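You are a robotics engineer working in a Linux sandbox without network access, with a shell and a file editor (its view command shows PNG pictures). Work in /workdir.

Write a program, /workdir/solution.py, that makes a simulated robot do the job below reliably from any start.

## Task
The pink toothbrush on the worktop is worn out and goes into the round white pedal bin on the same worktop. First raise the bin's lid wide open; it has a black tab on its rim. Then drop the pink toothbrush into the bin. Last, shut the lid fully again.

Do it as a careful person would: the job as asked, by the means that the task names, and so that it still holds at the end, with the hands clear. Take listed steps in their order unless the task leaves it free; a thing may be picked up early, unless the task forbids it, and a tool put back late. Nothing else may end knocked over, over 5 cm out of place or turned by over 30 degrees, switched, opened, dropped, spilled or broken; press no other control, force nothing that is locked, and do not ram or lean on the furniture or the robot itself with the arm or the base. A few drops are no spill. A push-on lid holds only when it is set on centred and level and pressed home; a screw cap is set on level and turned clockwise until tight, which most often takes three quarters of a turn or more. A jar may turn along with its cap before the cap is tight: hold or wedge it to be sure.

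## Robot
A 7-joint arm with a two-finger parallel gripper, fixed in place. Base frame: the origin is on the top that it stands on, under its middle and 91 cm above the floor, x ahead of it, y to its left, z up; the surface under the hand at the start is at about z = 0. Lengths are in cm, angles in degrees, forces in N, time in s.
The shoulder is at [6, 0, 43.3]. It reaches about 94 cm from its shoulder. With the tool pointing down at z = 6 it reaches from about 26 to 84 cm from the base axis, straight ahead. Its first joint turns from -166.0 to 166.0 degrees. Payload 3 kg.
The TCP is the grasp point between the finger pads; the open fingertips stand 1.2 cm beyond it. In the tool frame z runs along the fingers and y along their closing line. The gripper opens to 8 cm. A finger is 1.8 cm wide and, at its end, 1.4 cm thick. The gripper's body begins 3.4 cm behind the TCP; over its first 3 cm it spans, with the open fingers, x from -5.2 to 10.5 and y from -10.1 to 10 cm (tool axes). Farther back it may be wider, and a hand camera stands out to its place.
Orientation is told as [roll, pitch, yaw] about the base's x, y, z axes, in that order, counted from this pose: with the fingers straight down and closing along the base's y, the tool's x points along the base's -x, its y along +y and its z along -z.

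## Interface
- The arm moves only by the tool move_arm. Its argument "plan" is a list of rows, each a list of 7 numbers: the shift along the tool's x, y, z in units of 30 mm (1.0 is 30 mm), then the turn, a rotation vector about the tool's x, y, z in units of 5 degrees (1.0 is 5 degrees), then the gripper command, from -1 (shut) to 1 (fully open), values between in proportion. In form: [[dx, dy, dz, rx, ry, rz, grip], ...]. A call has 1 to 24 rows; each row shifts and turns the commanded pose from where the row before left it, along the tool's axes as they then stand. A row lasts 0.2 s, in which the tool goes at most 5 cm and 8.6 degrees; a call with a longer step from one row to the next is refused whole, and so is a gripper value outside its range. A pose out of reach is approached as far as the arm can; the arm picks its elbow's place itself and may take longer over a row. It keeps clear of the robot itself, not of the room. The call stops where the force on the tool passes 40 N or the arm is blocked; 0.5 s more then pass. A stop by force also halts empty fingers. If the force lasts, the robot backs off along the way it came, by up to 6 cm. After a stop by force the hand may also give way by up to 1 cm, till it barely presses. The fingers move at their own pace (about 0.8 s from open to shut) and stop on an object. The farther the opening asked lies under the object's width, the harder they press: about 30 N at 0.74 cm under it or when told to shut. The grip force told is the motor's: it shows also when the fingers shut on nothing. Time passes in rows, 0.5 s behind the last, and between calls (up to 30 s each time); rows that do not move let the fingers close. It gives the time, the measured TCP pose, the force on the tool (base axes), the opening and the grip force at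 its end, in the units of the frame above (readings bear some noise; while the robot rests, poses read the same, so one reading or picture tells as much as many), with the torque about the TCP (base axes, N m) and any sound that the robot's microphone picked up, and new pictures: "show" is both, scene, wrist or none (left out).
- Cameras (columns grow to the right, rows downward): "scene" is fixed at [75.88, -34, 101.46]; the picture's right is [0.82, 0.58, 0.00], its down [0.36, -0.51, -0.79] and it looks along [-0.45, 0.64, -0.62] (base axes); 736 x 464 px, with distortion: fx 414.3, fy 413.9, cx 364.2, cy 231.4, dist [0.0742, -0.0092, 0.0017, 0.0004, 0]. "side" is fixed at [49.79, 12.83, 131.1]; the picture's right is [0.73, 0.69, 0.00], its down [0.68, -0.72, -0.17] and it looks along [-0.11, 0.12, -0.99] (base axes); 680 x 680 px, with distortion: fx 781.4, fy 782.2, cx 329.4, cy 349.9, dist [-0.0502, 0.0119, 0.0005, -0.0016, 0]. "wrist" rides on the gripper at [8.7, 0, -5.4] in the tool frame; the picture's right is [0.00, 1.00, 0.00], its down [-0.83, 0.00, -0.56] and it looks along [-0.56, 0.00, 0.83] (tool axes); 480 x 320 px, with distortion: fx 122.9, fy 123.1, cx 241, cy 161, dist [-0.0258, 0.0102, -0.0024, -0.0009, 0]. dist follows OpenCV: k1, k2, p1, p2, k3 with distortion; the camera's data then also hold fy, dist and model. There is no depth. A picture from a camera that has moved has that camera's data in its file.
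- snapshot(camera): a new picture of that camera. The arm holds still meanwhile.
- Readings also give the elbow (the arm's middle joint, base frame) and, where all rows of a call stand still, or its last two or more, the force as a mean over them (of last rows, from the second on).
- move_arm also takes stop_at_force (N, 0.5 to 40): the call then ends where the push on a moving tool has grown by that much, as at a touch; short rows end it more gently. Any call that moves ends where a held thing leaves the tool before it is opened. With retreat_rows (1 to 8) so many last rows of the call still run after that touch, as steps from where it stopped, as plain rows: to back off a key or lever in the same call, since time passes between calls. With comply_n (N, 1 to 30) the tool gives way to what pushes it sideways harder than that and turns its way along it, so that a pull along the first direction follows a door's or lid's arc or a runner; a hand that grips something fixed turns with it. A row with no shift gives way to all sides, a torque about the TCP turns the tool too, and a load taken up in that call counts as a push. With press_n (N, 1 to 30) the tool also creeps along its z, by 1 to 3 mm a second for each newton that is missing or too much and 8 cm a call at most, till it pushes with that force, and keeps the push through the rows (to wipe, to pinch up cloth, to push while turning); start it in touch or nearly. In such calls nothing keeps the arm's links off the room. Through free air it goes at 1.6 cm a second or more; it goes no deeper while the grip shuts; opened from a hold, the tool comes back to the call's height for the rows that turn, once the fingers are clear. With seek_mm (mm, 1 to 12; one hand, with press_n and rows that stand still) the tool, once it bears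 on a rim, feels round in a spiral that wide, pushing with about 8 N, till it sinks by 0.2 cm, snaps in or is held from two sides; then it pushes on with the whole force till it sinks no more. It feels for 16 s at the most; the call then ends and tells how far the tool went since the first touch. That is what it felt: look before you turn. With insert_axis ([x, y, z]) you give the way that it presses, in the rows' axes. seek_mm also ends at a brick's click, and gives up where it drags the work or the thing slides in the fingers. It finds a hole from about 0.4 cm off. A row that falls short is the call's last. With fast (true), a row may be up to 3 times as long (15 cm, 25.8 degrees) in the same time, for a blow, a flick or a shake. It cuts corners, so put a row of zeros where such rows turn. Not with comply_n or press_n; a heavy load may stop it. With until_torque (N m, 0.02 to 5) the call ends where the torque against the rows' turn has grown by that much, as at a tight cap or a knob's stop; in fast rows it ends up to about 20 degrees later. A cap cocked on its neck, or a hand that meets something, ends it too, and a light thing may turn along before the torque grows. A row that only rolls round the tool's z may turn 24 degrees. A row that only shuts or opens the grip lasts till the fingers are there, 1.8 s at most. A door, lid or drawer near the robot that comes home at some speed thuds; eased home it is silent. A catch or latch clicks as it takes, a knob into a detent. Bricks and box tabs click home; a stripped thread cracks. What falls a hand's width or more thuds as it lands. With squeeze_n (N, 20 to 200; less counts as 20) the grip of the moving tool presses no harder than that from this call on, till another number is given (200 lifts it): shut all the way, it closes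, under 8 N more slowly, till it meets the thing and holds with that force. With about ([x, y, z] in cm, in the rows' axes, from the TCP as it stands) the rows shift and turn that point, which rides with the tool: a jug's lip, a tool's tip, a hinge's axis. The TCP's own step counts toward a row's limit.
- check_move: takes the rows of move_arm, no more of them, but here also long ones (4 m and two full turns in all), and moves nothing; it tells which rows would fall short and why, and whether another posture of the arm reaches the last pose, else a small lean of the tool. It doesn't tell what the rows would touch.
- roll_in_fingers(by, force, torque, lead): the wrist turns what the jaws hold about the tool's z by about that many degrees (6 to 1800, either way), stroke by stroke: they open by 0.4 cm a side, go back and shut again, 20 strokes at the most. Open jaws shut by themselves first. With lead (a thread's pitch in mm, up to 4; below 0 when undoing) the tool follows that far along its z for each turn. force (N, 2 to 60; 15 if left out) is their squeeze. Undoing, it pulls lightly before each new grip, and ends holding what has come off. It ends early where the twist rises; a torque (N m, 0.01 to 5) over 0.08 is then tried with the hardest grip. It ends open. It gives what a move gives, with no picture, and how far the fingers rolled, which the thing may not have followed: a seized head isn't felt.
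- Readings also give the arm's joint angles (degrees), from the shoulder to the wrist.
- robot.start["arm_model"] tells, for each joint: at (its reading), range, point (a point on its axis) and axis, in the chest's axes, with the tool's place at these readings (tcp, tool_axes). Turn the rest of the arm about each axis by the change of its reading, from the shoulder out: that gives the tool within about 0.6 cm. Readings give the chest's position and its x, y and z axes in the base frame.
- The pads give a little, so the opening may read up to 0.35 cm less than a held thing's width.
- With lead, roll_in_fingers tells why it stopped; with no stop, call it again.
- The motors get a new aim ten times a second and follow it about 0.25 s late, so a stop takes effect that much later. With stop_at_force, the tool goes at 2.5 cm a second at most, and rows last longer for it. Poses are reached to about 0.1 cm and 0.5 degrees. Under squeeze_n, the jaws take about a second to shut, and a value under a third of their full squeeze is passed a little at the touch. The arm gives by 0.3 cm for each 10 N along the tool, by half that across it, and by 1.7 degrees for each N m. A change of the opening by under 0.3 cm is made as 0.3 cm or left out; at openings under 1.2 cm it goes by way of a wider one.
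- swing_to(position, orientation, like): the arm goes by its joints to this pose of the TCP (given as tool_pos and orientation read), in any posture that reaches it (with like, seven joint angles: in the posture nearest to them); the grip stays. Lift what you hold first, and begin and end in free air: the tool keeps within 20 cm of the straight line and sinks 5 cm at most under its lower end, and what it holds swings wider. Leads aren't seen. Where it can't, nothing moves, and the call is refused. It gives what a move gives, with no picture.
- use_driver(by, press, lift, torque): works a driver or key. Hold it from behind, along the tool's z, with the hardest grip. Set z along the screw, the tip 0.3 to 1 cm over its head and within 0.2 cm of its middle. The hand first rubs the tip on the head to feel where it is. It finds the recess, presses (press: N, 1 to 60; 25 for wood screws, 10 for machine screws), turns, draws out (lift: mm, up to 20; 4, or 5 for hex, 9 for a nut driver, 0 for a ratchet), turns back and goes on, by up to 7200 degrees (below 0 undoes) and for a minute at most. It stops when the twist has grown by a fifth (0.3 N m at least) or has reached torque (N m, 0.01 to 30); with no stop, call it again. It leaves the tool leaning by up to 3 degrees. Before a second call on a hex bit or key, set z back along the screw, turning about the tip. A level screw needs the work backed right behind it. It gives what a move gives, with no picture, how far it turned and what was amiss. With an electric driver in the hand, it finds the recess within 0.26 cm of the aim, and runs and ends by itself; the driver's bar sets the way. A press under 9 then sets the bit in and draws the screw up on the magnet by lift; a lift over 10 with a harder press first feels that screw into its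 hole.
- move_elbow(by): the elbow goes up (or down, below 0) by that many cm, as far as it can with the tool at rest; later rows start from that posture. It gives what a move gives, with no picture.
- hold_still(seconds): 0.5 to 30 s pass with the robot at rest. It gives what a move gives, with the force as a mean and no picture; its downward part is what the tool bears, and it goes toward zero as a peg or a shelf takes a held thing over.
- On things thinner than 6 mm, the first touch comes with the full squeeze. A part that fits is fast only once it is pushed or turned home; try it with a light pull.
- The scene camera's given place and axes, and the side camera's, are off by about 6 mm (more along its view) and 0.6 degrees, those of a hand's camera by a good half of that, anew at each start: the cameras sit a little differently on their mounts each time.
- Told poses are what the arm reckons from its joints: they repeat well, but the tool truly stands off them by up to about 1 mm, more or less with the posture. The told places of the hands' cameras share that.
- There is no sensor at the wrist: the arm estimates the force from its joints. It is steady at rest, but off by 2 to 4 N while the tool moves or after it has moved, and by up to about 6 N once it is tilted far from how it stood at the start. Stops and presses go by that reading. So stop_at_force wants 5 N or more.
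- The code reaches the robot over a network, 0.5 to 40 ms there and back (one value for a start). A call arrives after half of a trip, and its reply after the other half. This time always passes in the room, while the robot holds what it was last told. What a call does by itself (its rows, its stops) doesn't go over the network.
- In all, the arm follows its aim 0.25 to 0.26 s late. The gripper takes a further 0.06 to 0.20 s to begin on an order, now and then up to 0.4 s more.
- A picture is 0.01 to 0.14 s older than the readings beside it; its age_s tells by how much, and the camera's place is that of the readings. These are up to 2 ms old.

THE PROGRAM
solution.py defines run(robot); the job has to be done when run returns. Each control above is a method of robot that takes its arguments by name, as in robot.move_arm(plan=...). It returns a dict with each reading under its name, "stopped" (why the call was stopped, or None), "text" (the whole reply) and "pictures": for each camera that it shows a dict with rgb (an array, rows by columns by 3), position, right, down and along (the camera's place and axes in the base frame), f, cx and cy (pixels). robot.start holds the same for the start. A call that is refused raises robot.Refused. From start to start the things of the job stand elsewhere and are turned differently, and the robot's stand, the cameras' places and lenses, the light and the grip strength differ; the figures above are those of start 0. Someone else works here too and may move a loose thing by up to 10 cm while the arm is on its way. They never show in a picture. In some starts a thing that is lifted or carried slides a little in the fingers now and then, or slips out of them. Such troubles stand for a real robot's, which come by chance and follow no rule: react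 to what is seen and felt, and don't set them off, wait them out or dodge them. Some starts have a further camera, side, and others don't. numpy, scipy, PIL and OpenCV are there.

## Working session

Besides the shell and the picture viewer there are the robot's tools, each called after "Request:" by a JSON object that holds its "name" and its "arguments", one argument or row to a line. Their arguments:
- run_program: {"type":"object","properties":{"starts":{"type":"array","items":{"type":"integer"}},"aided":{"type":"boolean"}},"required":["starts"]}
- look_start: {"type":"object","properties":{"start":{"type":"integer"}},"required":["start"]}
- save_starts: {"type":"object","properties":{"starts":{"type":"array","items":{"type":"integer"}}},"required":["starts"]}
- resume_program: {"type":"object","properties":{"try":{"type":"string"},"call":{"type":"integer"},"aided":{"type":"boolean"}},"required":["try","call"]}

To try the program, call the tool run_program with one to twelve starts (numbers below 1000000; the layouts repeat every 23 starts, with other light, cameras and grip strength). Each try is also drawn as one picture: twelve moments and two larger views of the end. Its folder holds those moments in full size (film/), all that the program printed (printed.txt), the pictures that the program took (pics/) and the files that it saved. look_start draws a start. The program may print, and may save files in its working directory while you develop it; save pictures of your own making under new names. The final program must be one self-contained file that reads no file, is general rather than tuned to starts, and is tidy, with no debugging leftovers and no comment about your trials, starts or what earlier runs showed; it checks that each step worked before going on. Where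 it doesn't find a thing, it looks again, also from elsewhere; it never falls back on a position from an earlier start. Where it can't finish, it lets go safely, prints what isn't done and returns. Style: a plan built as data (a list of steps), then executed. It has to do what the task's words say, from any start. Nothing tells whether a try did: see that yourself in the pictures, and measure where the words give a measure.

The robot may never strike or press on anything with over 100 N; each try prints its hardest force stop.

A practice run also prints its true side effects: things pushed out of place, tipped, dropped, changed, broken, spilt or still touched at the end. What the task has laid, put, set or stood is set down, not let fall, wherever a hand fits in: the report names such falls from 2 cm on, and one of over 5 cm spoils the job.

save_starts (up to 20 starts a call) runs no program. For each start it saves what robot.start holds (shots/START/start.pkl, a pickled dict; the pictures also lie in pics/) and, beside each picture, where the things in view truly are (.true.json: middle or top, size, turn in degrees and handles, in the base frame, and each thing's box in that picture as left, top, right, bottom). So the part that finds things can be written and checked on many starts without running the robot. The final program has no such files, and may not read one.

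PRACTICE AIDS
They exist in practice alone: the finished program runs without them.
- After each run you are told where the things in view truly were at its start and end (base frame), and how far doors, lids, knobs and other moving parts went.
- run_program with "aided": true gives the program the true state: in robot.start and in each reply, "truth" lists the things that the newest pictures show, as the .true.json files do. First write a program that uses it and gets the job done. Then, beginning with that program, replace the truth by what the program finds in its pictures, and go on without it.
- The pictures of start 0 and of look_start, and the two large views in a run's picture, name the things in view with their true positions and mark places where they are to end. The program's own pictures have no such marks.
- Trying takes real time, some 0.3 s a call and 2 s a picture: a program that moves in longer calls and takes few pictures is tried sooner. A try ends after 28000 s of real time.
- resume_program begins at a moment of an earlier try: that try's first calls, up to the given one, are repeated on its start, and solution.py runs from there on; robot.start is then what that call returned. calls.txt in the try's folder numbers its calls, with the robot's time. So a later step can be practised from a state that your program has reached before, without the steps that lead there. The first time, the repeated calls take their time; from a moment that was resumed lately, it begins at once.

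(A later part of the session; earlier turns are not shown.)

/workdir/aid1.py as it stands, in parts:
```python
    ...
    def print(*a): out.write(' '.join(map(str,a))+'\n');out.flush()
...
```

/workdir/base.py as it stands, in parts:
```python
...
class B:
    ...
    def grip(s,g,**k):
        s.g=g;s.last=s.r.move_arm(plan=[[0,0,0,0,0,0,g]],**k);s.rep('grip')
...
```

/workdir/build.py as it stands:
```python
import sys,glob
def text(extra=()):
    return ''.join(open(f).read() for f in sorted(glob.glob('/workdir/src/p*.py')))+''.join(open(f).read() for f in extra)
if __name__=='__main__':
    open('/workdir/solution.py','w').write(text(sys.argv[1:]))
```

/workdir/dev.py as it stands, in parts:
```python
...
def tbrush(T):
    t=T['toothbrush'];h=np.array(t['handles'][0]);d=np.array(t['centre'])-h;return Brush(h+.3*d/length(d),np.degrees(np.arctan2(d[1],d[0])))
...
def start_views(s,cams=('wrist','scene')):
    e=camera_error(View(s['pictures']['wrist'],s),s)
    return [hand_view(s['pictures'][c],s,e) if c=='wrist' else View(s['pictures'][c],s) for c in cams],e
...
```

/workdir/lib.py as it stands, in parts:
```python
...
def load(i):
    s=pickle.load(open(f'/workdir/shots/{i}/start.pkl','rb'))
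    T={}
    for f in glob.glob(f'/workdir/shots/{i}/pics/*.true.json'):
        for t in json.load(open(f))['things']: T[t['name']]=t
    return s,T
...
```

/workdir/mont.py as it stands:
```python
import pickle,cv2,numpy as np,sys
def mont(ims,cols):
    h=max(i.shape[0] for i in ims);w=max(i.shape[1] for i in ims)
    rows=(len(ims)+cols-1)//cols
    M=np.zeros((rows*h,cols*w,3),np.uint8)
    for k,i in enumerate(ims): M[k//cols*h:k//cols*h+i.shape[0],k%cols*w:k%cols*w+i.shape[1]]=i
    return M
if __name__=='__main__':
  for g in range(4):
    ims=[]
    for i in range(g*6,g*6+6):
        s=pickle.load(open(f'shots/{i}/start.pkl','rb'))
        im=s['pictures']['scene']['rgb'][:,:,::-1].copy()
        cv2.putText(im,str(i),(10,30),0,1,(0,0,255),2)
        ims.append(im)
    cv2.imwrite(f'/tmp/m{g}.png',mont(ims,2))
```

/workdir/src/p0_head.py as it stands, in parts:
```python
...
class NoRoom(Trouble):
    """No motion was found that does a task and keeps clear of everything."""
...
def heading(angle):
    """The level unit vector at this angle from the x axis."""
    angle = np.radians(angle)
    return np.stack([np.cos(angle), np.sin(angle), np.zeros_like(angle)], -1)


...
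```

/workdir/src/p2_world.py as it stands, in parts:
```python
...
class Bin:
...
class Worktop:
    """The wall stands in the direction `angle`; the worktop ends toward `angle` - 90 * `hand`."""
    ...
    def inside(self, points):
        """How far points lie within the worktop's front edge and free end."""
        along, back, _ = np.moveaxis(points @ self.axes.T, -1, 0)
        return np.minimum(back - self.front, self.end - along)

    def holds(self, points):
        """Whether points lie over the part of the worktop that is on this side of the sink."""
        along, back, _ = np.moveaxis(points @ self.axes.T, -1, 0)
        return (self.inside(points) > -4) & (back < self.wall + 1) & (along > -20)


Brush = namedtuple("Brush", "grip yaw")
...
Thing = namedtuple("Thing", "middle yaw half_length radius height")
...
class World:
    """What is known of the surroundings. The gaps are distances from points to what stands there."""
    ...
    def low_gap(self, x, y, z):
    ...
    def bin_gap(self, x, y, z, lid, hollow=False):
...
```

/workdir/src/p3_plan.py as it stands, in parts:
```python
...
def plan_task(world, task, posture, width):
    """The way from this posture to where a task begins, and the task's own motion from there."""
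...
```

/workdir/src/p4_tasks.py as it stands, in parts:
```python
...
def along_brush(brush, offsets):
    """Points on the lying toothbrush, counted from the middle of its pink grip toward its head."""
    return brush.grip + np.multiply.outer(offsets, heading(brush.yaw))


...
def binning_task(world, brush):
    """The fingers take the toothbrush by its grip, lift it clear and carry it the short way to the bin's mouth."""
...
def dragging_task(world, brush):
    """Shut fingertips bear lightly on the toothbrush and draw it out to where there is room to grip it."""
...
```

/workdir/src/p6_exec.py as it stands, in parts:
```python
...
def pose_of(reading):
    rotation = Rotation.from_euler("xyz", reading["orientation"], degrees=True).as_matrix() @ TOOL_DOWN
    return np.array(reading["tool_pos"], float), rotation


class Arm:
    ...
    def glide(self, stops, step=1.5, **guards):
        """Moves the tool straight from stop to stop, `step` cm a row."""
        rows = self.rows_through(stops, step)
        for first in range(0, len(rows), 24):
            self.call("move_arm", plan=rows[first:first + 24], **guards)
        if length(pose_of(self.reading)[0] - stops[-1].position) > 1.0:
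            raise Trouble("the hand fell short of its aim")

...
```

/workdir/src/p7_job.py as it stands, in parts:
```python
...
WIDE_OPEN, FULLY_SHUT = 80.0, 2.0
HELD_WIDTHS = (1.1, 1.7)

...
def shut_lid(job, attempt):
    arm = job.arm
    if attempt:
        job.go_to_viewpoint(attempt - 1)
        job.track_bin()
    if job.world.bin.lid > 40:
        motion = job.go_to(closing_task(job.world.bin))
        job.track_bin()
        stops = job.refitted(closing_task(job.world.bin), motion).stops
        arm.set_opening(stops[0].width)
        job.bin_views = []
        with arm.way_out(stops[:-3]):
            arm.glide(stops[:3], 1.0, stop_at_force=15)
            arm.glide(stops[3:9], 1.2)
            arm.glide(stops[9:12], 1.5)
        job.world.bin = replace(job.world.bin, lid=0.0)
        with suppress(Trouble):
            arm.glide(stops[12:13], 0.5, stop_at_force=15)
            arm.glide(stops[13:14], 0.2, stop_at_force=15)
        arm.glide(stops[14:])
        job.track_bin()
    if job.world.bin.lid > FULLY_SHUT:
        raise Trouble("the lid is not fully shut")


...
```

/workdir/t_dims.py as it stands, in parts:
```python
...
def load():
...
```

```bash
cd /workdir && cat > shotsview.py <<'E'
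from dev import *
S=pickle.load(open(f'runs/{sys.argv[1]}/shots.pkl','rb'));ims=[]
for k in map(int,sys.argv[2:]):
    s=S[k];im=s['reading']['pictures'][s['cam']]['rgb'][:,:,::-1].copy()
    im=cv2.resize(im,(720,480),interpolation=cv2.INTER_CUBIC);cv2.putText(im,str(k),(5,20),0,.7,(0,0,255),2);ims.append(im)
if len(ims)%2: ims.append(ims[0]*0)
cv2.imwrite('/tmp/v.png',np.vstack([np.hstack(ims[i:i+2]) for i in range(0,len(ims),2)]))
E
python shotsview.py 018_start122 8 9 15 16
```

```text
(no output)
```

View /tmp/v.png

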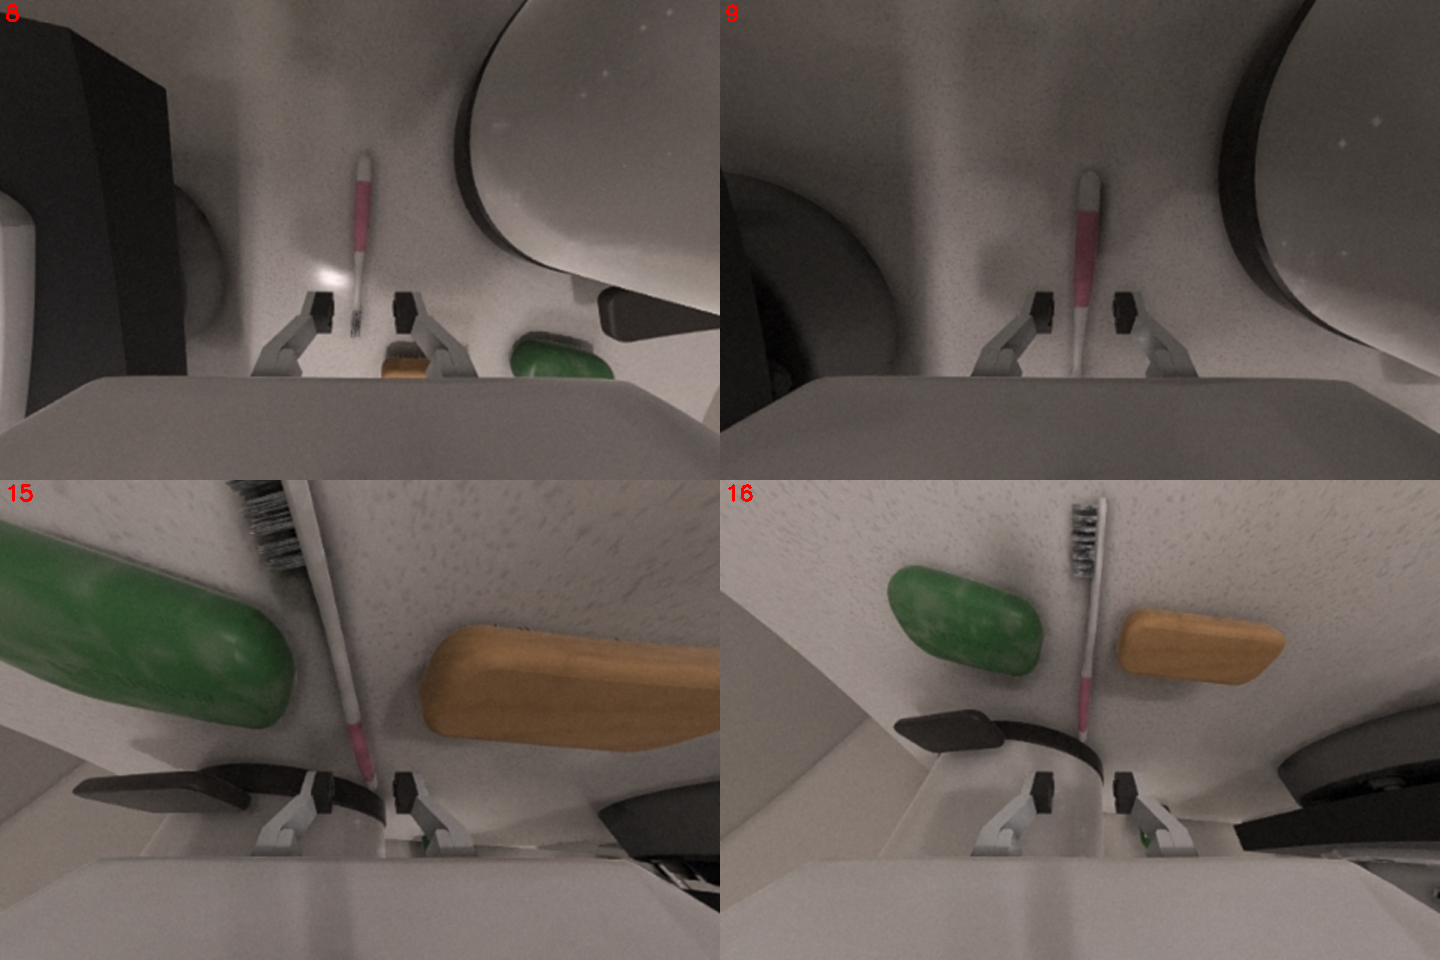

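```bash
cd /workdir && python - <<'E'
import pickle
print([i for i in range(100) if 'side' not in pickle.load(open(f'shots/{i}/start.pkl','rb'))['pictures']])
p='src/p7_job.py';s=open(p).read()
s=s.replace("HELD_WIDTHS = (1.1, 1.7)","HELD_WIDTHS = (0.7, 1.8)")
s=s.replace("arm.glide(stops[13:14], 0.2, stop_at_force=15)","arm.glide(stops[13:14], 0.12, stop_at_force=15)")
open(p,'w').write(s)
E
cat > force_drag.py <<'E'

_take=take_to_bin;_n=[0]
def take_to_bin(job,brush):
    _n[0]+=1
    if _n[0]==1: raise NoRoom('forced')
    return _take(job,brush)
_run0=run
def run(robot):
    robot.start['pictures'].pop('side',None)
    _run0(robot)
E
python build.py force_drag.py dbg.py; cat src/p5a_view.py src/p5b_bin.py src/p5c_top.py
```

```text
[]


# ---------------------------------------------------------------- pictures

# A convex piece: its bounds along x, y and z; with a radius it is round, and narrows upward by its taper.
Piece = namedtuple("Piece", "dark x y z radius taper", defaults=(None, 0.0))
DARK, LIGHT = True, False


def drum(dark, radius, z, taper=0.0):
    return Piece(dark, None, None, z, radius, taper)


def depth_to(piece, origin, rays):
    """How far along each ray it meets a piece, or infinity. Origin and rays have their coordinate first."""
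    with np.errstate(divide="ignore", invalid="ignore"):
        spans = [[(bound - start) / ray for bound in bounds]
                 for start, ray, bounds in zip(origin, rays, (piece.x, piece.y, piece.z)) if bounds]
        if piece.radius:
            square = rays[0] ** 2 + rays[1] ** 2
            middle = -(origin[0] * rays[0] + origin[1] * rays[1] + piece.taper / 2 * rays[2]) / square
            outside = origin[0] ** 2 + origin[1] ** 2 + piece.taper * origin[2] - piece.radius ** 2
            half = np.sqrt(middle ** 2 - outside / square)
            spans.append((middle - half, middle + half))
    enter = reduce(np.maximum, [np.minimum(*span) for span in spans])
    leave = reduce(np.minimum, [np.maximum(*span) for span in spans])
    return np.where((enter < leave) & (enter > 0), enter, np.float32(np.inf))


def cast(groups):
    """Which rays first meet a dark piece and which a light one; a group is pieces, an origin and rays."""
    depths = [np.inf, np.inf]
    for pieces, origin, rays in groups:
        origin, rays = (np.ascontiguousarray(part, np.float32) for part in (origin, rays))
        for piece in pieces:
            depths[piece.dark] = np.minimum(depths[piece.dark], depth_to(piece, origin, rays))
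    return depths[1] < depths[0], depths[0] < depths[1]


def dark_edges(grey):
    """Up to 1 on the dark side of a strong edge, down to -1 on its light side, and 0 far from one."""
    grey = cv2.GaussianBlur(grey, (0, 0), 0.6)
    window = cv2.getStructuringElement(cv2.MORPH_ELLIPSE, (11, 11))
    high, low = cv2.dilate(grey, window) + 2, cv2.erode(grey, window) + 2
    strength = np.clip((1 - low / high - 0.25) / 0.25, 0, 1)
    low = np.maximum(low, 0.2 * high)
    return strength * np.clip(4 * (low + 0.42 * (high - low) - grey - 2) / (high - low + 1), -1, 1)


class View:
    """A picture freed of its lens distortion, with the direction in which each pixel looks."""

    def __init__(self, picture, reading, shift=0.0):
        self.origin = np.array(picture["position"], float) + shift
        self.axes = np.array([picture[name] for name in ("right", "down", "along")], float)
        self.focal = np.array([picture["f"], picture.get("fy", picture["f"])])
        self.middle = np.array([picture["cx"], picture["cy"]])
        self.size = np.array(picture["rgb"].shape[1::-1])
        lens = np.r_[np.c_[np.diag(self.focal), self.middle], [[0, 0, 1]]]
        source = cv2.initUndistortRectifyMap(lens, np.array(picture.get("dist", [0.0] * 5)), None, lens,
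                                             self.size.tolist(), cv2.CV_32FC2)[0]
        self.rgb = cv2.remap(picture["rgb"], source, None, cv2.INTER_CUBIC,
                             borderMode=cv2.BORDER_REPLICATE).astype(np.float32)
        self.grey = self.rgb.mean(2)
        self.edges = dark_edges(self.grey)
        pixels = np.dstack(np.meshgrid(*map(np.arange, self.size)))
        rays = ((pixels - self.middle) / self.focal) @ self.axes[:2] + self.axes[2]
        self.rays = (rays / length(rays)[..., None]).astype(np.float32)
        self.free = ((source > 0) & (source < self.size - 1)).all(-1) & ~self.covered_by_robot(reading)

    def within(self, centre, radius):
        """The pixels that a ball covers."""
        distance = length(centre - self.origin)
        limit = np.sqrt(1 - (radius / distance) ** 2) if distance > radius else -1.0
        return self.rays @ ((centre - self.origin) / distance).astype(np.float32) > limit

    def covered_by_robot(self, reading):
        centres = ball_centres(link_frames(np.array(reading["joint angles"], float)), reading["gripper_width"])
        balls = [self.within(centre, radius + 0.3 + 0.008 * length(centre - self.origin))
                 for centre, radius in zip(centres, BALLS[:, 4]) if length(centre - self.origin) > radius + 3]
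        plate = Piece(DARK, *zip(PLATE_MIDDLE - PLATE_HALF - 1, PLATE_MIDDLE + PLATE_HALF + 1))
        return np.any(balls, 0) | np.isfinite(depth_to(plate, self.origin, np.moveaxis(self.rays, -1, 0)))

    def sample(self, image, points):
        """The image's values where points appear; not a number where they are out of the picture."""
        local = (points - self.origin) @ self.axes.T
        pixels = local[..., :2] / np.maximum(local[..., 2:], 1e-6) * self.focal + self.middle
        return ndimage.map_coordinates(image, np.moveaxis(pixels[..., ::-1], -1, 0), np.float32, 1, cval=np.nan)

    def evidence(self, region, count):
        """Some of a region's rays that pass near an edge, and how much each speaks for a dark piece."""
        chosen = np.flatnonzero(region & (abs(self.edges) > 0.15))
        share = max(len(chosen) / count, 1.0)
        chosen = RANDOM.permutation(chosen)[:count]
        return self.rays.reshape(-1, 3)[chosen], share * self.edges.ravel()[chosen]


def climb(score, guess, spread, rounds=10, count=60):
    """A random search that closes in on the values with the best score; gives them and that score."""
    guess, shape = np.array(guess, float), np.diag(spread)
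    for _ in range(rounds):
        tries = np.r_[[guess], guess + RANDOM.normal(size=(count, len(guess))) @ shape]
        scores = score(tries)
        best = tries[np.argsort(-scores)[:count // 6]]
        guess, gathered = best[0], best - best.mean(0)
        sizes, directions = np.linalg.eigh(0.3 * shape.T @ shape + 0.7 * gathered.T @ gathered / len(best))
        shape = (directions * np.sqrt(excess(sizes))).T
    return guess, scores.max()


def hand_camera_error(readings):
    """How far the hand camera sits from its told place, in the tool's axes, as the dark finger pads show."""
    shots = []
    for reading in readings:
        view, (position, rotation) = View(reading["pictures"]["wrist"], reading), pose_of(reading)
        half = reading["gripper_width"] / 2
        pads = [Piece(DARK, PAD_X, (side * half, side * (half + PAD_THICKNESS)), PAD_Z) for side in (-1, 1)]
        near = [view.within(position + side * (half + 0.4) * rotation[:, 1], 2.4) for side in (-1, 1)]
        rays, weights = view.evidence(np.any(near, 0), 3000)
        shots.append((pads, (view.origin - position) @ rotation, rays @ rotation, weights))

    def score(errors):
        return sum(cast([(pads, (origin + errors).T[..., None], rays.T)])[0] @ weights
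                   for pads, origin, rays, weights in shots) - 30 * (errors ** 2).sum(1)

    return climb(score, np.zeros(3), [0.3] * 3, 12, 150)[0]


# ---------------------------------------------------------------- finding the bin

FOOT_RING, TOP_RING = drum(DARK, 12.52, (0.0, 2.55)), drum(DARK, 12.22, (33.7, 34.6))
BODY_PIECES = (FOOT_RING, TOP_RING,
               drum(LIGHT, 12.2, (2.55, 34.7)),  # wall
               drum(DARK, 11.8, (34.0, 34.72)),  # mouth
               Piece(DARK, (12.0, 17.4), (-4.6, 4.6), (3.5, 3.8)),  # pedal
               Piece(DARK, (-12.58, -11.0), (-3.45, 3.45), (31.9, 35.72)))  # hinge
LID_PIECES = (drum(LIGHT, 12.43, (-0.15, 0.88)),  # rim
              drum(LIGHT, 14.1, (0.88, 3.9), 51.0),  # dome
              Piece(DARK, (11.0, 14.3), (-3.55, 3.55), (0.22, 0.62)))  # tab


def cast_at_bins(bins, origin, rays):
    """Which rays meet dark and which light parts of each bin, given as rows of x, y, yaw and lid angle."""
    body = turned(bins[:, 2:3] * UP)
    lid = body @ turned(bins[:, 3:] * [0, -1, 0])
    foot = level(bins[:, :2])
    lid_middle = foot + body @ [-BIN_RADIUS, 0, HINGE_HEIGHT] + BIN_RADIUS * lid[..., 0]
    return cast([(pieces, np.einsum("bi,bij->jb", origin - middle, axes)[..., None],
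                  axes.astype(np.float32).transpose(2, 0, 1) @ rays.T)
                 for pieces, middle, axes in ((BODY_PIECES, foot, body), (LID_PIECES, lid_middle, lid))])


def bin_outline(view, bin_):
    """The pixels of a view that show the bin's dark parts, and those that show its light ones."""
    masks = cast_at_bins(np.array([astuple(bin_)]), view.origin, view.rays.reshape(-1, 3))
    return [mask.reshape(view.grey.shape) for mask in masks]


def likeness(views, bin_):
    """The share of the dark edges that such a bin would show which the views do show."""
    found = expected = 0.0
    for view in views:
        edges = dark_edges(np.where(bin_outline(view, bin_)[0], 50, 160).astype(np.float32))
        edges = excess(edges) * view.free
        found, expected = found + (edges * view.edges).sum(), expected + (edges ** 2).sum()
    return found / (expected + 20)


def bin_score(views, bin_):
    """A function that tells how well bins near this one match the views, their cameras shifted or not."""
    balls = [(bin_.centre + 2 * UP, 22), (bin_.centre + 34 * UP, 20)]
    balls += [(bin_.on_lid([TAB_END, 0, 0], angle), 12) for angle in (30, 60, 88)]
    evidence = [view.evidence(view.free & np.any([view.within(*ball) for ball in balls], 0), 2500) for view in views]
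    return lambda bins, shifts=0.0: sum(cast_at_bins(bins, view.origin + shifts, rays)[0] @ weights
                                        for view, (rays, weights) in zip(views, evidence))


def fixed_camera_error(view, bin_):
    """The shift that brings a fixed camera's view in line with where the hand camera found the bin."""
    score, known = bin_score([view], bin_), np.array([astuple(bin_)])
    return climb(lambda shifts: score(known, shifts) - 0.7 * (shifts ** 2).sum(1), np.zeros(3), [1.6] * 3, 14, 150)[0]


def fit_bin(views, guess, spread, count=60):
    """The bin that matches the views best, within about `spread` (x, y, yaw, lid angle) of a guess."""
    score, start, spread = bin_score(views, guess), np.array(astuple(guess)), np.array(spread, float)

    def plausible(bins):
        return score(bins) - 3 * (((bins - start) / (spread + 1e-9)) ** 2).sum(1)

    x, y, yaw, lid = max((climb(plausible, start, spread, 12, count) for _ in range(2)), key=lambda found: found[1])[0]
    return Bin(x, y, yaw, float(np.clip(lid, 0, LID_RANGE)))


def best_match(views, bins):
    return bins[bin_score(views, bins[0])(np.array([astuple(bin_) for bin_ in bins])).argmax()]


def with_best_yaw(views, bin_):
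    """The bin fitted anew from the likeliest directions in which its tab might point."""
    bin_ = fit_bin(views, bin_, (0.8, 0.8, 0, 0))
    yaws = np.arange(0.0, 360.0, 4.0)
    scores = bin_score(views, bin_)(np.array([astuple(replace(bin_, yaw=yaw)) for yaw in yaws]))
    peaks = np.flatnonzero(scores == ndimage.maximum_filter1d(scores, 11, mode="wrap"))
    best = yaws[peaks[np.argsort(-scores[peaks])[:2]]]
    return best_match(views, [fit_bin(views, replace(bin_, yaw=yaw), (0.6, 0.6, 5, 0)) for yaw in (*best, best[0] + 180)])


def find_bin(views):
    """The shut bin, found by the thin dark rings round its foot and its top; None if there is none."""
    centres = level(np.mgrid[-85:86, -85:86].reshape(2, -1).T)
    centres = centres[(length(centres) > 25) & (length(centres) < 85)]
    support = np.zeros(len(centres))
    for view in views:
        lines = cv2.morphologyEx(np.log(view.grey + 8), cv2.MORPH_BLACKHAT, np.ones((9, 9)))
        lines = cv2.dilate(np.clip(lines - 0.1, 0, 0.4) * view.free, np.ones((3, 3)))
        facing = np.degrees(np.arctan2(*(view.origin - centres).T[1::-1]))
        arc = heading(facing[:, None] + np.linspace(-70, 70, 15))
        rings = [np.nan_to_num(view.sample(lines, centres[:, None] + ring.radius * arc + np.mean(ring.z) * UP)).mean(1)
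                 for ring in (FOOT_RING, TOP_RING)]
        support += np.sqrt((rings[0] + 0.02) * (rings[1] + 0.02))
    found = []
    for _ in range(3):
        centre = centres[support.argmax()]
        support[length(centres - centre) < 6] = 0
        found.append(with_best_yaw(views, Bin(*centre[:2], 0.0)))
        if likeness(views, found[-1]) > 0.5:
            break
    best = max(found, key=lambda bin_: likeness(views, bin_))
    return best if likeness(views, best) > 0.25 else None


def moved_bin(views, known):
    """The bin after it or its lid may have moved, sought ever farther afield; None if it is not found."""
    for spread in ((2, 2, 4, 3), (7, 7, 20, 3)):
        bin_ = best_match(views, [fit_bin(views, replace(known, lid=lid), spread, 120) for lid in {known.lid, 0, 88}])
        scan = [replace(bin_, lid=lid) for lid in np.arange(0.0, LID_RANGE)]
        bin_ = fit_bin(views, best_match(views, scan), (0.5, 0.5, 2, 1.5))
        if likeness(views, bin_) > 0.45:
            return bin_
    return find_bin(views)


# ---------------------------------------------------------------- finding the worktop and what lies on it

def unhidden(view, bin_):
    """The pixels of a view in which neither the robot nor the bin is in the way."""
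    return view.free & ~ndimage.binary_dilation(np.any(bin_outline(view, bin_), 0), iterations=3)


def level_grid(middle, half, cell, height):
    """Points on a level square; the first index runs along x and the second along y."""
    steps = np.arange(-half, half + cell / 2, cell)
    return np.dstack([*np.meshgrid(middle[0] + steps, middle[1] + steps, indexing="ij"),
                      np.full((len(steps),) * 2, height)])


def brightness_steps(view, bin_):
    """Where the picture, laid flat at the worktop's height, changes in brightness, and how fast."""
    grid = level_grid(bin_.centre / 2, 75, 0.5, 0.0)
    light = view.sample(np.where(unhidden(view, bin_), np.log(view.grey + 8), np.nan), grid)
    slopes = 2 * np.dstack([ndimage.gaussian_filter(light, 1.2, order, truncate=3) for order in ((1, 0), (0, 1))])
    marked = length(slopes) > 0.012
    return grid[marked], level(slopes[marked])


def find_worktop(views, bin_):
    """How well the worktop shows, and where it is: it is lighter than what lies beyond its front edge
    and its free end, and a dark crease runs along the wall."""
    points, slopes = (np.concatenate(part) for part in zip(*(brightness_steps(view, bin_) for view in views)))

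    def rises(toward, offsets, chosen):
        """About what length of edge grows lighter in this direction at each of the offsets."""
        rise = excess(slopes[chosen] @ toward, 3 * abs(slopes[chosen] @ np.cross(toward, UP)))
        votes = np.histogram(points[chosen] @ toward, 1000, (-125, 125), weights=rise / (rise + 0.04))[0]
        return np.interp(offsets, np.arange(1000) / 4 - 124.875, ndimage.gaussian_filter1d(votes, 2.5))

    def rated(angle):
        back, hand = heading(angle), 1 if bin_.centre @ heading(angle - 90) > 0 else -1
        along = heading(angle - 90 * hand)
        walls, ends = np.arange(24, 60, 0.25), bin_.centre @ along + np.arange(8, 45, 0.25)
        near = points @ along > -10
        crease = np.sqrt(rises(-back, 1 - walls, near) * rises(back, walls + 1, near))
        wall_votes = ((rises(back, walls - WORKTOP_DEPTH, slice(None)) + 1.5 * crease)
                      * (abs(walls - bin_.centre @ back - 30) < 20))
        wall = walls[wall_votes.argmax()]
        end_votes = rises(-along, -ends, abs(points @ back - wall + WORKTOP_DEPTH / 2) < WORKTOP_DEPTH / 2)
        return (wall_votes.max() + 0.5 * end_votes.max(),
                Worktop(angle, hand, wall - WORKTOP_DEPTH, ends[end_votes.argmax()]))

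    rough = max(map(rated, np.arange(0.0, 360.0, 1.5)), key=lambda found: found[0])[1]
    return max(map(rated, rough.angle + np.arange(-1.5, 1.6, 0.25)), key=lambda found: found[0])


def tints(view):
    """How much redder and how much bluer than green each pixel is, the picture's colour cast taken out."""
    logs = np.log(cv2.GaussianBlur(view.rgb, (0, 0), 0.7) + 15)
    chroma = logs[..., ::2] - logs[..., 1:2]
    usual = np.median(chroma[view.grey > np.median(view.grey)], 0)
    return np.moveaxis(chroma - usual * np.minimum(view.grey / 60, 1)[..., None], -1, 0)


def pinkness(view):
    red, blue = tints(view)
    return excess(red, 1.2 * abs(blue - 0.28 * red))


# The toothbrush as one view shows it: how pink it is, how sure the side of its head, and how far the camera.
Sighting = namedtuple("Sighting", "brush pink head distance")


def sight_brush(view, world):
    """The pink grip lying on the worktop, with the side on which the neck and bristles show; or None."""
    clear = unhidden(view, world.bin)
    pink = np.where(clear, pinkness(view), np.nan)
    grid = level_grid(world.bin.centre / 2, 60, 0.3, BRUSH_THICKNESS * 0.7)
    flat_pink = np.nan_to_num(view.sample(pink, grid)) * world.top.holds(grid)
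    standing_out = ndimage.gaussian_filter(flat_pink, 3) - ndimage.gaussian_filter(flat_pink, 12)
    around = length(grid - grid.reshape(-1, 3)[standing_out.argmax()]) < 7
    weights = excess(flat_pink[around], 0.4 * flat_pink[around].max())
    if np.count_nonzero(weights) < 20:
        return None
    middle = np.average(grid[around], 0, weights)
    spreads, directions = np.linalg.eigh(np.cov(grid[around, :2].T, aweights=weights))
    yaw = np.degrees(np.arctan2(*directions[::-1, 1]))

    along, across = np.arange(-16, 16.01, 0.1), np.arange(-2.4, 2.41, 0.15)
    strip = middle + along[:, None, None] * heading(yaw) + across[:, None] * heading(yaw + 90)
    profile = view.sample(pink, strip[:, abs(across) < 0.4]).mean(1)
    strength = np.percentile(np.nan_to_num(profile[abs(along) < GRIP_LENGTH / 2]), 70)
    if strength < 0.08 or spreads[1] < 2.5 * spreads[0]:
        return None
    votes = np.nan_to_num(np.minimum(profile / strength, 1) - 0.5)
    shift = along[ndimage.uniform_filter1d(votes, int(10 * GRIP_LENGTH)).argmax()]

    light = ndimage.gaussian_filter(np.log(np.nan_to_num(view.sample(view.grey, strip)) + 8), (4, 0.5))
    ridge = (ndimage.grey_closing(light, (1, 17)) - ndimage.grey_opening(light, (1, 17)))[:, abs(across) < 1].max(1)
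    shown = ndimage.binary_erosion(view.sample(1.0 * clear, strip).min(1) > 0.9, iterations=6)
    ridge = np.where(shown, np.minimum(ridge, 0.25), 0.05)
    head = ridge[abs(along - shift - 10) < 3].mean() - ridge[abs(along - shift + 10) < 3].mean()
    brush = Brush(middle + shift * heading(yaw), yaw if head > 0 else yaw + 180)
    return Sighting(brush, strength, abs(head), length(middle - view.origin))


def lies_in_bin(view, bin_):
    """Whether a view from above shows a pink streak on the bin's dark floor."""
    floor = level_grid(bin_.centre, 12, 0.4, 3.2)
    floor_pink = np.nan_to_num(view.sample(pinkness(view) * bin_outline(view, bin_)[0] * view.free, floor))
    streak = ndimage.gaussian_filter(floor_pink, 1.2) - ndimage.median_filter(floor_pink, 13)
    return np.sort(streak[length(floor - bin_.centre) < 12])[-15] > 0.08


def colour_patches(view):
    """The pixels that show something green, and those that show something orange."""
    red, blue = tints(view)
    return (red < -0.13) & (blue < -0.09), (red > 0.06) & (blue < -0.15)


def patch_as_thing(view, patch, votes):
    """A colour patch as a low or a tall thing, by the height at which the other views agree with it best.

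    A tall one is taken to carry a pump on top, which its colour doesn't show.
    """
    rays, heights = view.rays[patch], np.arange(1.0, 11.0, 0.5)
    points = view.origin + rays * ((heights[:, None] - view.origin[2]) / np.minimum(rays[:, 2], -0.01))[..., None]
    agreement = sum(np.nan_to_num(other.sample(vote, points)).mean(1) for other, vote in votes if other is not view)
    best = (agreement + 0.01 * heights).argmax()
    middle, sides, yaw = cv2.minAreaRect(points[best, :, :2].astype(np.float32))
    if not 3 < max(sides) < 20 or np.max(agreement) < -0.3:
        return None
    if heights[best] > 4:
        return Thing(np.r_[middle, 0], 0.0, 0.0, 4.6, 19.0)
    return Thing(np.r_[middle, 0], yaw + 90 * np.argmax(sides), np.ptp(sides) / 2, min(sides) / 2 + 0.3, 3.8)


def find_clutter(views, world):
    """The other things on the worktop, each as the first of the views shows it."""
    things, clear = [], [unhidden(view, world.bin) for view in views]
    for masks in zip(*map(colour_patches, views)):
        votes = [(view, np.where(mask, 1.0, -0.5 * shown)) for view, mask, shown in zip(views, masks, clear)]
        for view, mask in zip(views, masks):
            labels, count = ndimage.label(ndimage.maximum_filter(mask, int(view.focal[0] / 22)))
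            patches = [mask & (labels == label) for label in range(1, count + 1)]
            for thing in (patch_as_thing(view, patch, votes) for patch in patches if patch.sum() > 15):
                if (thing and world.top.holds(thing.middle)
                        and all(length(thing.middle - known.middle) > 7 for known in things)):
                    things.append(thing)
    return things
```

Request:
{"name": "run_program", "arguments": {
  "starts": [122,126,129,138]
}}

```text
start 122: the program ran to its end; ended at 225 s after 140 calls; force stops 0; side effects: none; picture: runs/019_start122/film.png
truly, at the start (base frame, cm): pedal bin lid middle [17.0, -46.1, 36.3], turned to -0.0 degrees (shut 0.0, open 94.0); toothbrush middle [4.3, -25.9, 0.8], turned -178.0 degrees; pedal bin middle [17.1, -46.1, 17.3], turned -67.0 degrees
truly, at the end (base frame, cm): pedal bin lid middle [17.0, -46.2, 36.3], turned to -0.0 degrees (shut 0.0, open 94.0); toothbrush middle [17.2, -45.8, 3.2], turned -117.0 degrees; pedal bin middle [17.1, -46.1, 17.3], turned -67.0 degrees
truly, parts that move: pedal bin lid turns from 0 (shut) to 94 (open) degrees: -0 at the start, -0 to 90.5 on the way, -0 at the end; pedal turns from 0 (shut) to 6 (open) degrees: -0 at the start, -0 to -0 on the way, -0 at the end; top sink unit drawer slides from 0 (shut) to 475 (open) mm: 0 at the start, 0 to 0 on the way, 0 at the end; second sink unit drawer slides from 0 (shut) to 475 (open) mm: 0 at the start, 0 to 0 on the way, 0 at the end; soap dispenser pump slides from 0 (shut) to 13 (open) mm: -0 at the start, -0 to -0 on the way, -0 at the end
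drop the toothbrush into the bin: forced
drop the toothbrush into the bin: a move was stopped (stopped in row 5: the held thing left the tool; the commanded pose is now the measured one)
Done: the toothbrush is in the bin and the lid is shut.

start 126: the program ran to its end; ended at 185 s after 103 calls; force stops 0; side effects: none; picture: runs/019_start126/film.png
truly, at the start (base frame, cm): pedal bin lid middle [47.0, -24.9, 36.3], turned to -0.0 degrees (shut 0.0, open 94.0); toothbrush middle [7.6, -32.8, 0.8], turned 141.0 degrees; pedal bin middle [47.0, -25.0, 17.3], turned -154.0 degrees
truly, at the end (base frame, cm): pedal bin lid middle [47.0, -24.9, 36.3], turned to -0.0 degrees (shut 0.0, open 94.0); toothbrush middle [47.4, -25.3, 3.2], turned 155.0 degrees; pedal bin middle [47.0, -25.0, 17.3], turned -154.0 degrees
truly, parts that move: pedal bin lid turns from 0 (shut) to 94 (open) degrees: -0 at the start, -0 to 89.4 on the way, -0 at the end; pedal turns from 0 (shut) to 6 (open) degrees: -0 at the start, -0 to -0 on the way, -0 at the end; soap dispenser pump slides from 0 (shut) to 13 (open) mm: -0 at the start, -0 to -0 on the way, -0 at the end; top sink unit drawer slides from 0 (shut) to 475 (open) mm: 0 at the start, 0 to 0 on the way, 0 at the end; second sink unit drawer slides from 0 (shut) to 475 (open) mm: 0 at the start, 0 to 0 on the way, 0 at the end
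drop the toothbrush into the bin: forced
Done: the toothbrush is in the bin and the lid is shut.

start 129: the program ran to its end; ended at 211 s after 115 calls; force stops 1, the hardest at 40 N; side effects: none; picture: runs/019_start129/film.png
truly, at the start (base frame, cm): pedal bin lid middle [49.4, -19.8, 36.3], turned to -0.0 degrees (shut 0.0, open 94.0); toothbrush middle [10.5, -28.7, 0.8], turned -6.0 degrees; pedal bin middle [49.4, -19.9, 17.3], turned -147.0 degrees
truly, at the end (base frame, cm): pedal bin lid middle [49.4, -19.9, 36.3], turned to -0.0 degrees (shut 0.0, open 94.0); toothbrush middle [50.1, -20.0, 3.2], turned 15.0 degrees; pedal bin middle [49.4, -19.9, 17.3], turned -147.0 degrees
truly, parts that move: pedal bin lid turns from 0 (shut) to 94 (open) degrees: -0 at the start, -0 to 89.7 on the way, -0 at the end; soap dispenser pump slides from 0 (shut) to 13 (open) mm: -0 at the start, -0 to -0 on the way, -0 at the end; pedal turns from 0 (shut) to 6 (open) degrees: -0 at the start, -0 to -0 on the way, -0 at the end; top sink unit drawer slides from 0 (shut) to 475 (open) mm: 0 at the start, 0 to 0 on the way, 0 at the end; second sink unit drawer slides from 0 (shut) to 475 (open) mm: 0 at the start, 0 to 0 on the way, 0 at the end
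drop the toothbrush into the bin: a move was stopped (stopped in row 7: the force on the tool passed its limit at 40 N (the readings are from after the stop); the commanded pose is now the measured one)
Done: the toothbrush is in the bin and the lid is shut.

start 138: the program ran to its end; ended at 206 s after 116 calls; force stops 0; side effects: none; picture: runs/019_start138/film.png
truly, at the start (base frame, cm): pedal bin lid middle [49.7, 28.1, 36.3], turned to -0.0 degrees (shut 0.0, open 94.0); toothbrush middle [27.3, 9.9, 0.8], turned -78.0 degrees; pedal bin middle [49.8, 28.1, 17.3], turned -85.0 degrees
truly, at the end (base frame, cm): pedal bin lid middle [49.8, 27.8, 36.3], turned to -0.0 degrees (shut 0.0, open 94.0); toothbrush middle [50.1, 29.7, 3.2], turned -54.0 degrees; pedal bin middle [49.9, 27.9, 17.3], turned -84.0 degrees
truly, parts that move: pedal bin lid turns from 0 (shut) to 94 (open) degrees: -0 at the start, -0 to 89.9 on the way, -0 at the end; soap dispenser pump slides from 0 (shut) to 13 (open) mm: -0 at the start, -0 to -0 on the way, -0 at the end; pedal turns from 0 (shut) to 6 (open) degrees: -0 at the start, -0 to -0 on the way, -0 at the end; second sink unit drawer slides from 0 (shut) to 475 (open) mm: 0 at the start, 0 to 0 on the way, 0 at the end; third sink unit drawer slides from 0 (shut) to 475 (open) mm: 0 at the start, 0 to 0 on the way, 0 at the end
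drop the toothbrush into the bin: forced
Done: the toothbrush is in the bin and the lid is shut.
```

```bash
cd /workdir && for i in 122 126 129 138; do echo == $i; awk '/plan dragging/{p=1} p{print} /plan binning/{if(p)exit}' runs/019_start$i/out.txt | cut -c1-260; done; grep -h -A8 "press_n" /dev/null; python - <<'E'
from dev import *
np.set_printoptions(precision=2,suppress=True,linewidth=220)
for i in (122,126,138):
    C=pickle.load(open(f'runs/019_start{i}/calls.pkl','rb'))
    ks=[k for k,c in enumerate(C) if 'press_n' in c['k']]
    for c in C[ks[0]-1:ks[-1]+2]:
        r=c['r'];p,R=pose_of(r);low=p[2]-abs(R[2])@[.9,r['gripper_width']/2+.7,1.2]
        print(i,r['clock'],len(c['k'].get('plan',[])),{k:v for k,v in c['k'].items() if k!='plan'},r['tool_pos'],r['orientation'],'low %.2f'%low,'F',r['contact_force'])
E
```

```text
== 122
  52 plan dragging way 1.00 slack 0.75 cost 0.42 [  -6.  -49. -120.  157.  -80.   47.   49.] [ 57. -22.   2.]
  57   sight 6 (array([  7.9, -25.6]), '182 pink 0.33 head 0.217 d 19')
  57   refit slack 0.76 cost 0.40
  60      #45 [] [-1.1, -0.8, 11.7] w 0.0 [2.29, -25.14, 2.12] t 81.4
  63 PRINT drop the toothbrush into the bin: forced
  65 track 7 (17.2 -46.0 204.3 89.7) like 0.72 2
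  66   sight 8 None
  67   sight 9 (array([  5.8, -25.7]), '182 pink 0.33 head 0.219 d 20')
  67      #51 [] [-0.6, -0.4, -2.8] w 3.6 [-3.07, -26.72, 9.38] t 87.4
  73 plan binning way 0.57 slack 0.46 cost 1.41 [  26.  -25. -141.  165.   17.   12.   39.] [ 11. -32.  -8. -19. -12. -20. -41.  -8.   9.  -3.   6.  33.  -5.  39.  21.]
== 126
  53 plan dragging way 0.99 slack 0.87 cost 0.28 [  19.  -52. -118.  150.  -92.   54.  -17.] [ 20. -23.  25.]
  57   sight 6 (array([ 10.3, -35. ]), '141 pink 0.33 head 0.181 d 18')
  57   refit slack 0.88 cost 0.27
  60 PRINT drop the toothbrush into the bin: forced
  64 track 8 (47.0 -25.1 116.0 89.0) like 0.00 1
  65   sight 9 None
  66   sight 10 (array([  8.6, -33. ]), '141 pink 0.34 head 0.214 d 20')
  66      #49 [] [-0.1, -2.5, -1.4] w 3.59 [4.76, -29.23, 9.98] t 86.8
  71 plan binning way 1.00 slack 0.84 cost 0.41 [  14.  -53. -118.  152.  -92.   49.   16.] [ -2.  16.  11.  31.  -7. -19.  -5. -11.  -8.  -3.  -1.  33.  15.   1. -28.]
== 129
  60 plan dragging way 1.00 slack 0.84 cost 0.15 [-64.  19. -15. 162. -20.  11. -15.] [ 31.  14. -20.]
  66   sight 6 (array([  6.8, -28.1]), '354 pink 0.32 head 0.123 d 17')
  66   refit slack 0.83 cost 0.15
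  69      #50 [] [2.0, -2.1, 9.9] w 0.0 [9.4, -28.06, 2.26] t 92.5
  71 call RAISED a move was stopped (stopped in row 7: the force on the tool passed its limit at 40 N (the readings are from after the stop); the commanded pose is now the measured one) 2s 94.3 [10.69, -30.12, 2.2] [-0.4, 14.3, -45.4] 0.06 [2.4, -0.7, -1.1]
  72 PRINT drop the toothbrush into the bin: a move was stopped (stopped in row 7: the force on the tool passed its limit at 40 N (the readings are from after the stop); the commanded pose is now the measured one)
  73 track 7 (49.6 -19.7 121.3 89.1) like 0.75 2
  75   sight 8 (array([  7.8, -29.7]), '354 pink 0.27 head 0.036 d 111')
  75   sight 9 (array([  7.8, -29.3]), '354 pink 0.32 head 0.202 d 17')
  76      #55 [] [-0.1, -0.8, -2.6] w 3.58 [12.15, -31.44, 9.97] t 97.9
  80 plan binning way 0.92 slack 0.66 cost 0.40 [-50.  21. -29. 163. -36.   6. -33.] [  5.  13. -13.   8. -22. -17.  -9. -18. -14.  -1.  -1.  33.  17.  13. -17.]
== 138
  52 plan dragging way 0.97 slack 0.76 cost 0.29 [ -10.   22.   21.  162. -126.   12.    0.] [ 16.   2. -24.]
  57   sight 6 (array([26.7, 13.6]), '281 pink 0.34 head 0.196 d 19')
  58   refit slack 0.77 cost 0.29
  59      #40 [] [-0.6, -1.6, 11.2] w 0.0 [27.09, 11.85, 2.31] t 78.7
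  62 PRINT drop the toothbrush into the bin: forced
  64 track 7 (50.1 28.5 183.9 89.7) like 0.77 2
  65   sight 8 None
  66   sight 9 (array([26.7, 10.3]), '282 pink 0.34 head 0.188 d 19')
  66      #46 [] [0.9, 0.6, -0.3] w 3.6 [26.74, 7.25, 9.99] t 84.5
  73 plan binning way 0.54 slack 0.48 cost 1.10 [ 19.  17.  -4. 165.  92.  25.  -5.] [  8.  32. -19.  39. -12. -30.  -3. -22.  -7.  -2.  -3.  41.  37. -43.  39.]
122 80.3 9 {'stop_at_force': 12} [2.15, -25.3, 2.64] [3.7, 14.2, -97.4] low 1.21 F [-1.0, -0.3, 0.0]
122 81.4 3 {'press_n': 7} [2.29, -25.14, 2.12] [3.8, 14.4, -97.4] low 0.69 F [-1.1, -0.8, 11.7]
122 83.8 9 {'press_n': 7} [-2.44, -24.87, 1.67] [3.2, 14.3, -97.6] low 0.25 F [-1.0, -0.1, -0.6]
122 85.6 6 {} [-3.07, -26.71, 9.41] [3.2, 14.3, -97.6] low 7.99 F [-0.8, -0.5, -2.9]
126 77.9 9 {'stop_at_force': 12} [8.3, -33.83, 2.54] [2.4, 9.4, -3.5] low 1.18 F [-0.6, -2.1, 2.3]
126 78.9 2 {'press_n': 7} [8.31, -33.8, 2.35] [2.8, 9.1, -3.5] low 0.99 F [-1.6, -2.2, 5.9]
126 81.8 12 {'press_n': 7} [3.6, -28.86, 2.13] [1.9, 8.9, -4.1] low 0.78 F [0.8, -2.9, 1.0]
126 83.5 6 {} [4.75, -29.23, 10.01] [1.9, 8.9, -4.1] low 8.66 F [-0.2, -2.4, -1.4]
138 77.6 9 {'stop_at_force': 12} [27.07, 11.68, 2.53] [-3.1, 4.5, 135.0] low 1.23 F [0.2, 1.9, -0.1]
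138 78.7 3 {'press_n': 7} [27.09, 11.85, 2.31] [-3.1, 4.3, 135.0] low 1.01 F [-0.6, -1.6, 11.2]
138 81.0 9 {'press_n': 7} [27.51, 7.16, 2.24] [-3.0, 4.8, 135.2] low 0.93 F [0.6, 5.0, 6.9]
138 82.7 6 {} [26.74, 7.25, 10.0] [-2.9, 5.0, 135.2] low 8.69 F [1.0, 0.6, -0.3]
```

```bash
cd /workdir && python - <<'E'
import lib
for k,v in lib.load(19)[1].items(): print(k,{a:b for a,b in v.items() if a in('centre','size','yaw')})
E
grep -h "sight" runs/01[78]*/out.txt >/dev/null; for r in runs/01[78]*; do if grep -q -E "lies otherwise|gone from" $r/out.txt; then echo $r; grep -E -B2 -A6 "lies otherwise|gone from" $r/out.txt | grep sight | grep -v None | cut -c1-70; fi; done
```

```text
pedal bin lid {'centre': [54.7, -10.3, 36.3]}
toothbrush {'centre': [28.9, 1.6, 0.8], 'size': [19.0, 1.5, 1.7], 'yaw': 96.0}
pedal bin {'centre': [54.8, -10.3, 17.3], 'size': [25.0, 25.0, 34.5], 'yaw': -91.0}
runs/017_start103
 162   sight 9 (array([ 12.3, -28.8]), '138 pink 0.35 head 0.040 d 12'
 166   sight 11 (array([ 12. , -28.8]), '137 pink 0.26 head 0.092 d 11
 168   sight 13 (array([ 12.3, -28.8]), '138 pink 0.32 head 0.088 d 17
runs/017_start107
 172   sight 9 (array([ -2.6, -24.4]), '263 pink 0.24 head 0.022 d 14'
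 178   sight 13 (array([ -1.8, -24.4]), '280 pink 0.32 head 0.030 d 19
 184   sight 14 (array([ -2. , -24.3]), '281 pink 0.26 head 0.203 d 33
runs/017_start110
 157   sight 9 (array([ 28.9, -42.6]), '162 pink 0.35 head 0.187 d 16'
 162   sight 12 (array([ 28.4, -42.6]), '157 pink 0.33 head 0.041 d 13
 163   sight 13 (array([ 29. , -42.7]), '157 pink 0.35 head 0.165 d 21
runs/017_start111
 275   sight 9 (array([28.3,  7.4]), '97 pink 0.27 head 0.020 d 20')
 282   sight 12 (array([28.2,  7.1]), '97 pink 0.35 head 0.152 d 133')
 283   sight 13 (array([28.4,  7.3]), '97 pink 0.31 head 0.023 d 24')
runs/017_start112
 190   sight 9 (array([ -1.9, -24.1]), '11 pink 0.31 head 0.083 d 14')
 198   sight 13 (array([ -1.8, -24.1]), '10 pink 0.33 head 0.139 d 18'
runs/018_start115
 180   sight 11 (array([29.6, 20.2]), '283 pink 0.30 head 0.173 d 152'
 182   sight 13 (array([29.2, 20.1]), '283 pink 0.34 head 0.187 d 21')
runs/018_start119
 165   sight 9 (array([  1.1, -23.4]), '252 pink 0.31 head 0.000 d 10'
 185   sight 15 (array([  1. , -23.3]), '72 pink 0.30 head 0.059 d 16'
 194   sight 16 (array([  1. , -23.1]), '72 pink 0.25 head 0.130 d 32'
```

```bash
cd /workdir && cat > t_moved.py <<'E'
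from dev import *
W={}
for run in sorted(glob.glob('runs/01[78]*')):
    S=pickle.load(open(run+'/shots.pkl','rb'));L=int(run.split('start')[1])%23
    s=S[5];t,b,c=s['world'];W[L]=(World(Worktop(*t),Bin(*b),[Thing(*x) for x in c]),np.array(s['reading']['joint angles']))
def case(L,k):
    w,q=W[L];br=tbrush(lib.load(L)[1]);rng=np.random.default_rng(L*100+k)
    while True:
        b=Brush(br.grip+rng.uniform(5,10)*heading(rng.uniform(0,360)),br.yaw+rng.uniform(-8,8))
        P=along_brush(b,np.linspace(-6,13,12));x,y,z=P.T.copy()
        if min(w.low_gap(x,y,z).min(),w.bin_gap(x,y,z,90).min())>1.5 and w.top.inside(P).min()>1 and w.top.holds(P).all(): return w,q,b
if __name__=='__main__':
  for k in range(int(sys.argv[2]),int(sys.argv[3])):
    for L in range(int(sys.argv[1]),23,2):
        w,q,b=case(L,k);t=time.time()
        try: way,m=plan_task(w,binning_task(w,b),q,3.6);r=f'ok {way.slack:.2f} {m.slack:.2f} {m.cost:.1f}'
        except NoRoom:
            try: way,m=plan_task(w,dragging_task(w,b),q,0);r=f'DRAG {m.slack:.2f} {m.cost:.1f} {m.genes[7:].round()}'
            except NoRoom: r='NONE'
        print(L,k,b.grip[:2],round(b.yaw),r,'%.0fs'%(time.time()-t),flush=True)
E
(python t_moved.py 0 0 5 > /tmp/a.txt & python t_moved.py 1 0 5 > /tmp/b.txt; wait); cat /tmp/a.txt /tmp/b.txt | wc -l; cat /tmp/a.txt /tmp/b.txt | grep -v " ok " ; cat /tmp/a.txt /tmp/b.txt | grep -E "ok.* -0\.[0-9]+ "
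```

```text
115
14 1 [  3.9 -20.1] -11 DRAG 0.67 0.2 [ 40.   2. -36.] 19s
20 1 [  5.8 -15.9] 10 DRAG 0.56 0.5 [ 21. -37. -50.] 18s
2 2 [  8.7 -17.5] 173 DRAG 0.58 0.4 [ 26.  -1. -42.] 19s
16 2 [  8.6 -16.2] 162 DRAG 0.57 0.5 [  1.  -9. -50.] 22s
6 3 [  5.2 -16.6] -20 DRAG 0.39 0.8 [ 52.  16. -19.] 20s
22 3 [  9.  -20.4] -172 DRAG 0.64 0.3 [ 24.  12. -30.] 21s
0 4 [16.9 12.6] -70 DRAG 0.55 0.5 [ 55.  50. -31.] 19s
20 4 [  1.7 -14.8] 17 DRAG 0.56 0.6 [-37.  -3. -50.] 18s
7 0 [  7.6 -19.4] -170 DRAG 0.62 0.5 [ 40. -12. -22.] 19s
7 1 [ 17.  -28.5] -172 DRAG 0.42 1.1 [ 90. -21.  13.] 18s
17 1 [  5.3 -17.7] -174 DRAG 0.57 0.4 [ 28. -28. -37.] 18s
19 1 [20.7 -2. ] 103 DRAG 0.59 0.7 [-48.  26. -41.] 18s
21 1 [  3.7 -15.5] 39 DRAG 0.45 0.8 [-29.   3. -28.] 19s
7 2 [  9.8 -20.5] -176 DRAG 0.63 0.5 [ 61. -17. -19.] 21s
17 3 [  0.4 -18.1] -171 DRAG 0.58 0.4 [ 27.  -6. -36.] 21s
7 4 [ 12.5 -30.8] -174 DRAG 0.62 0.7 [ 90. -30.  26.] 20s
14 0 [ 10.7 -19.1] -3 ok 1.00 -0.22 7.2 11s
22 0 [ 17.6 -12.9] -173 ok 0.77 -0.12 5.5 11s
2 3 [ 12.5 -14.2] 174 ok 0.19 -0.08 3.9 18s
3 3 [ 14.7 -14.1] 168 ok 0.72 -0.00 2.4 20s
```

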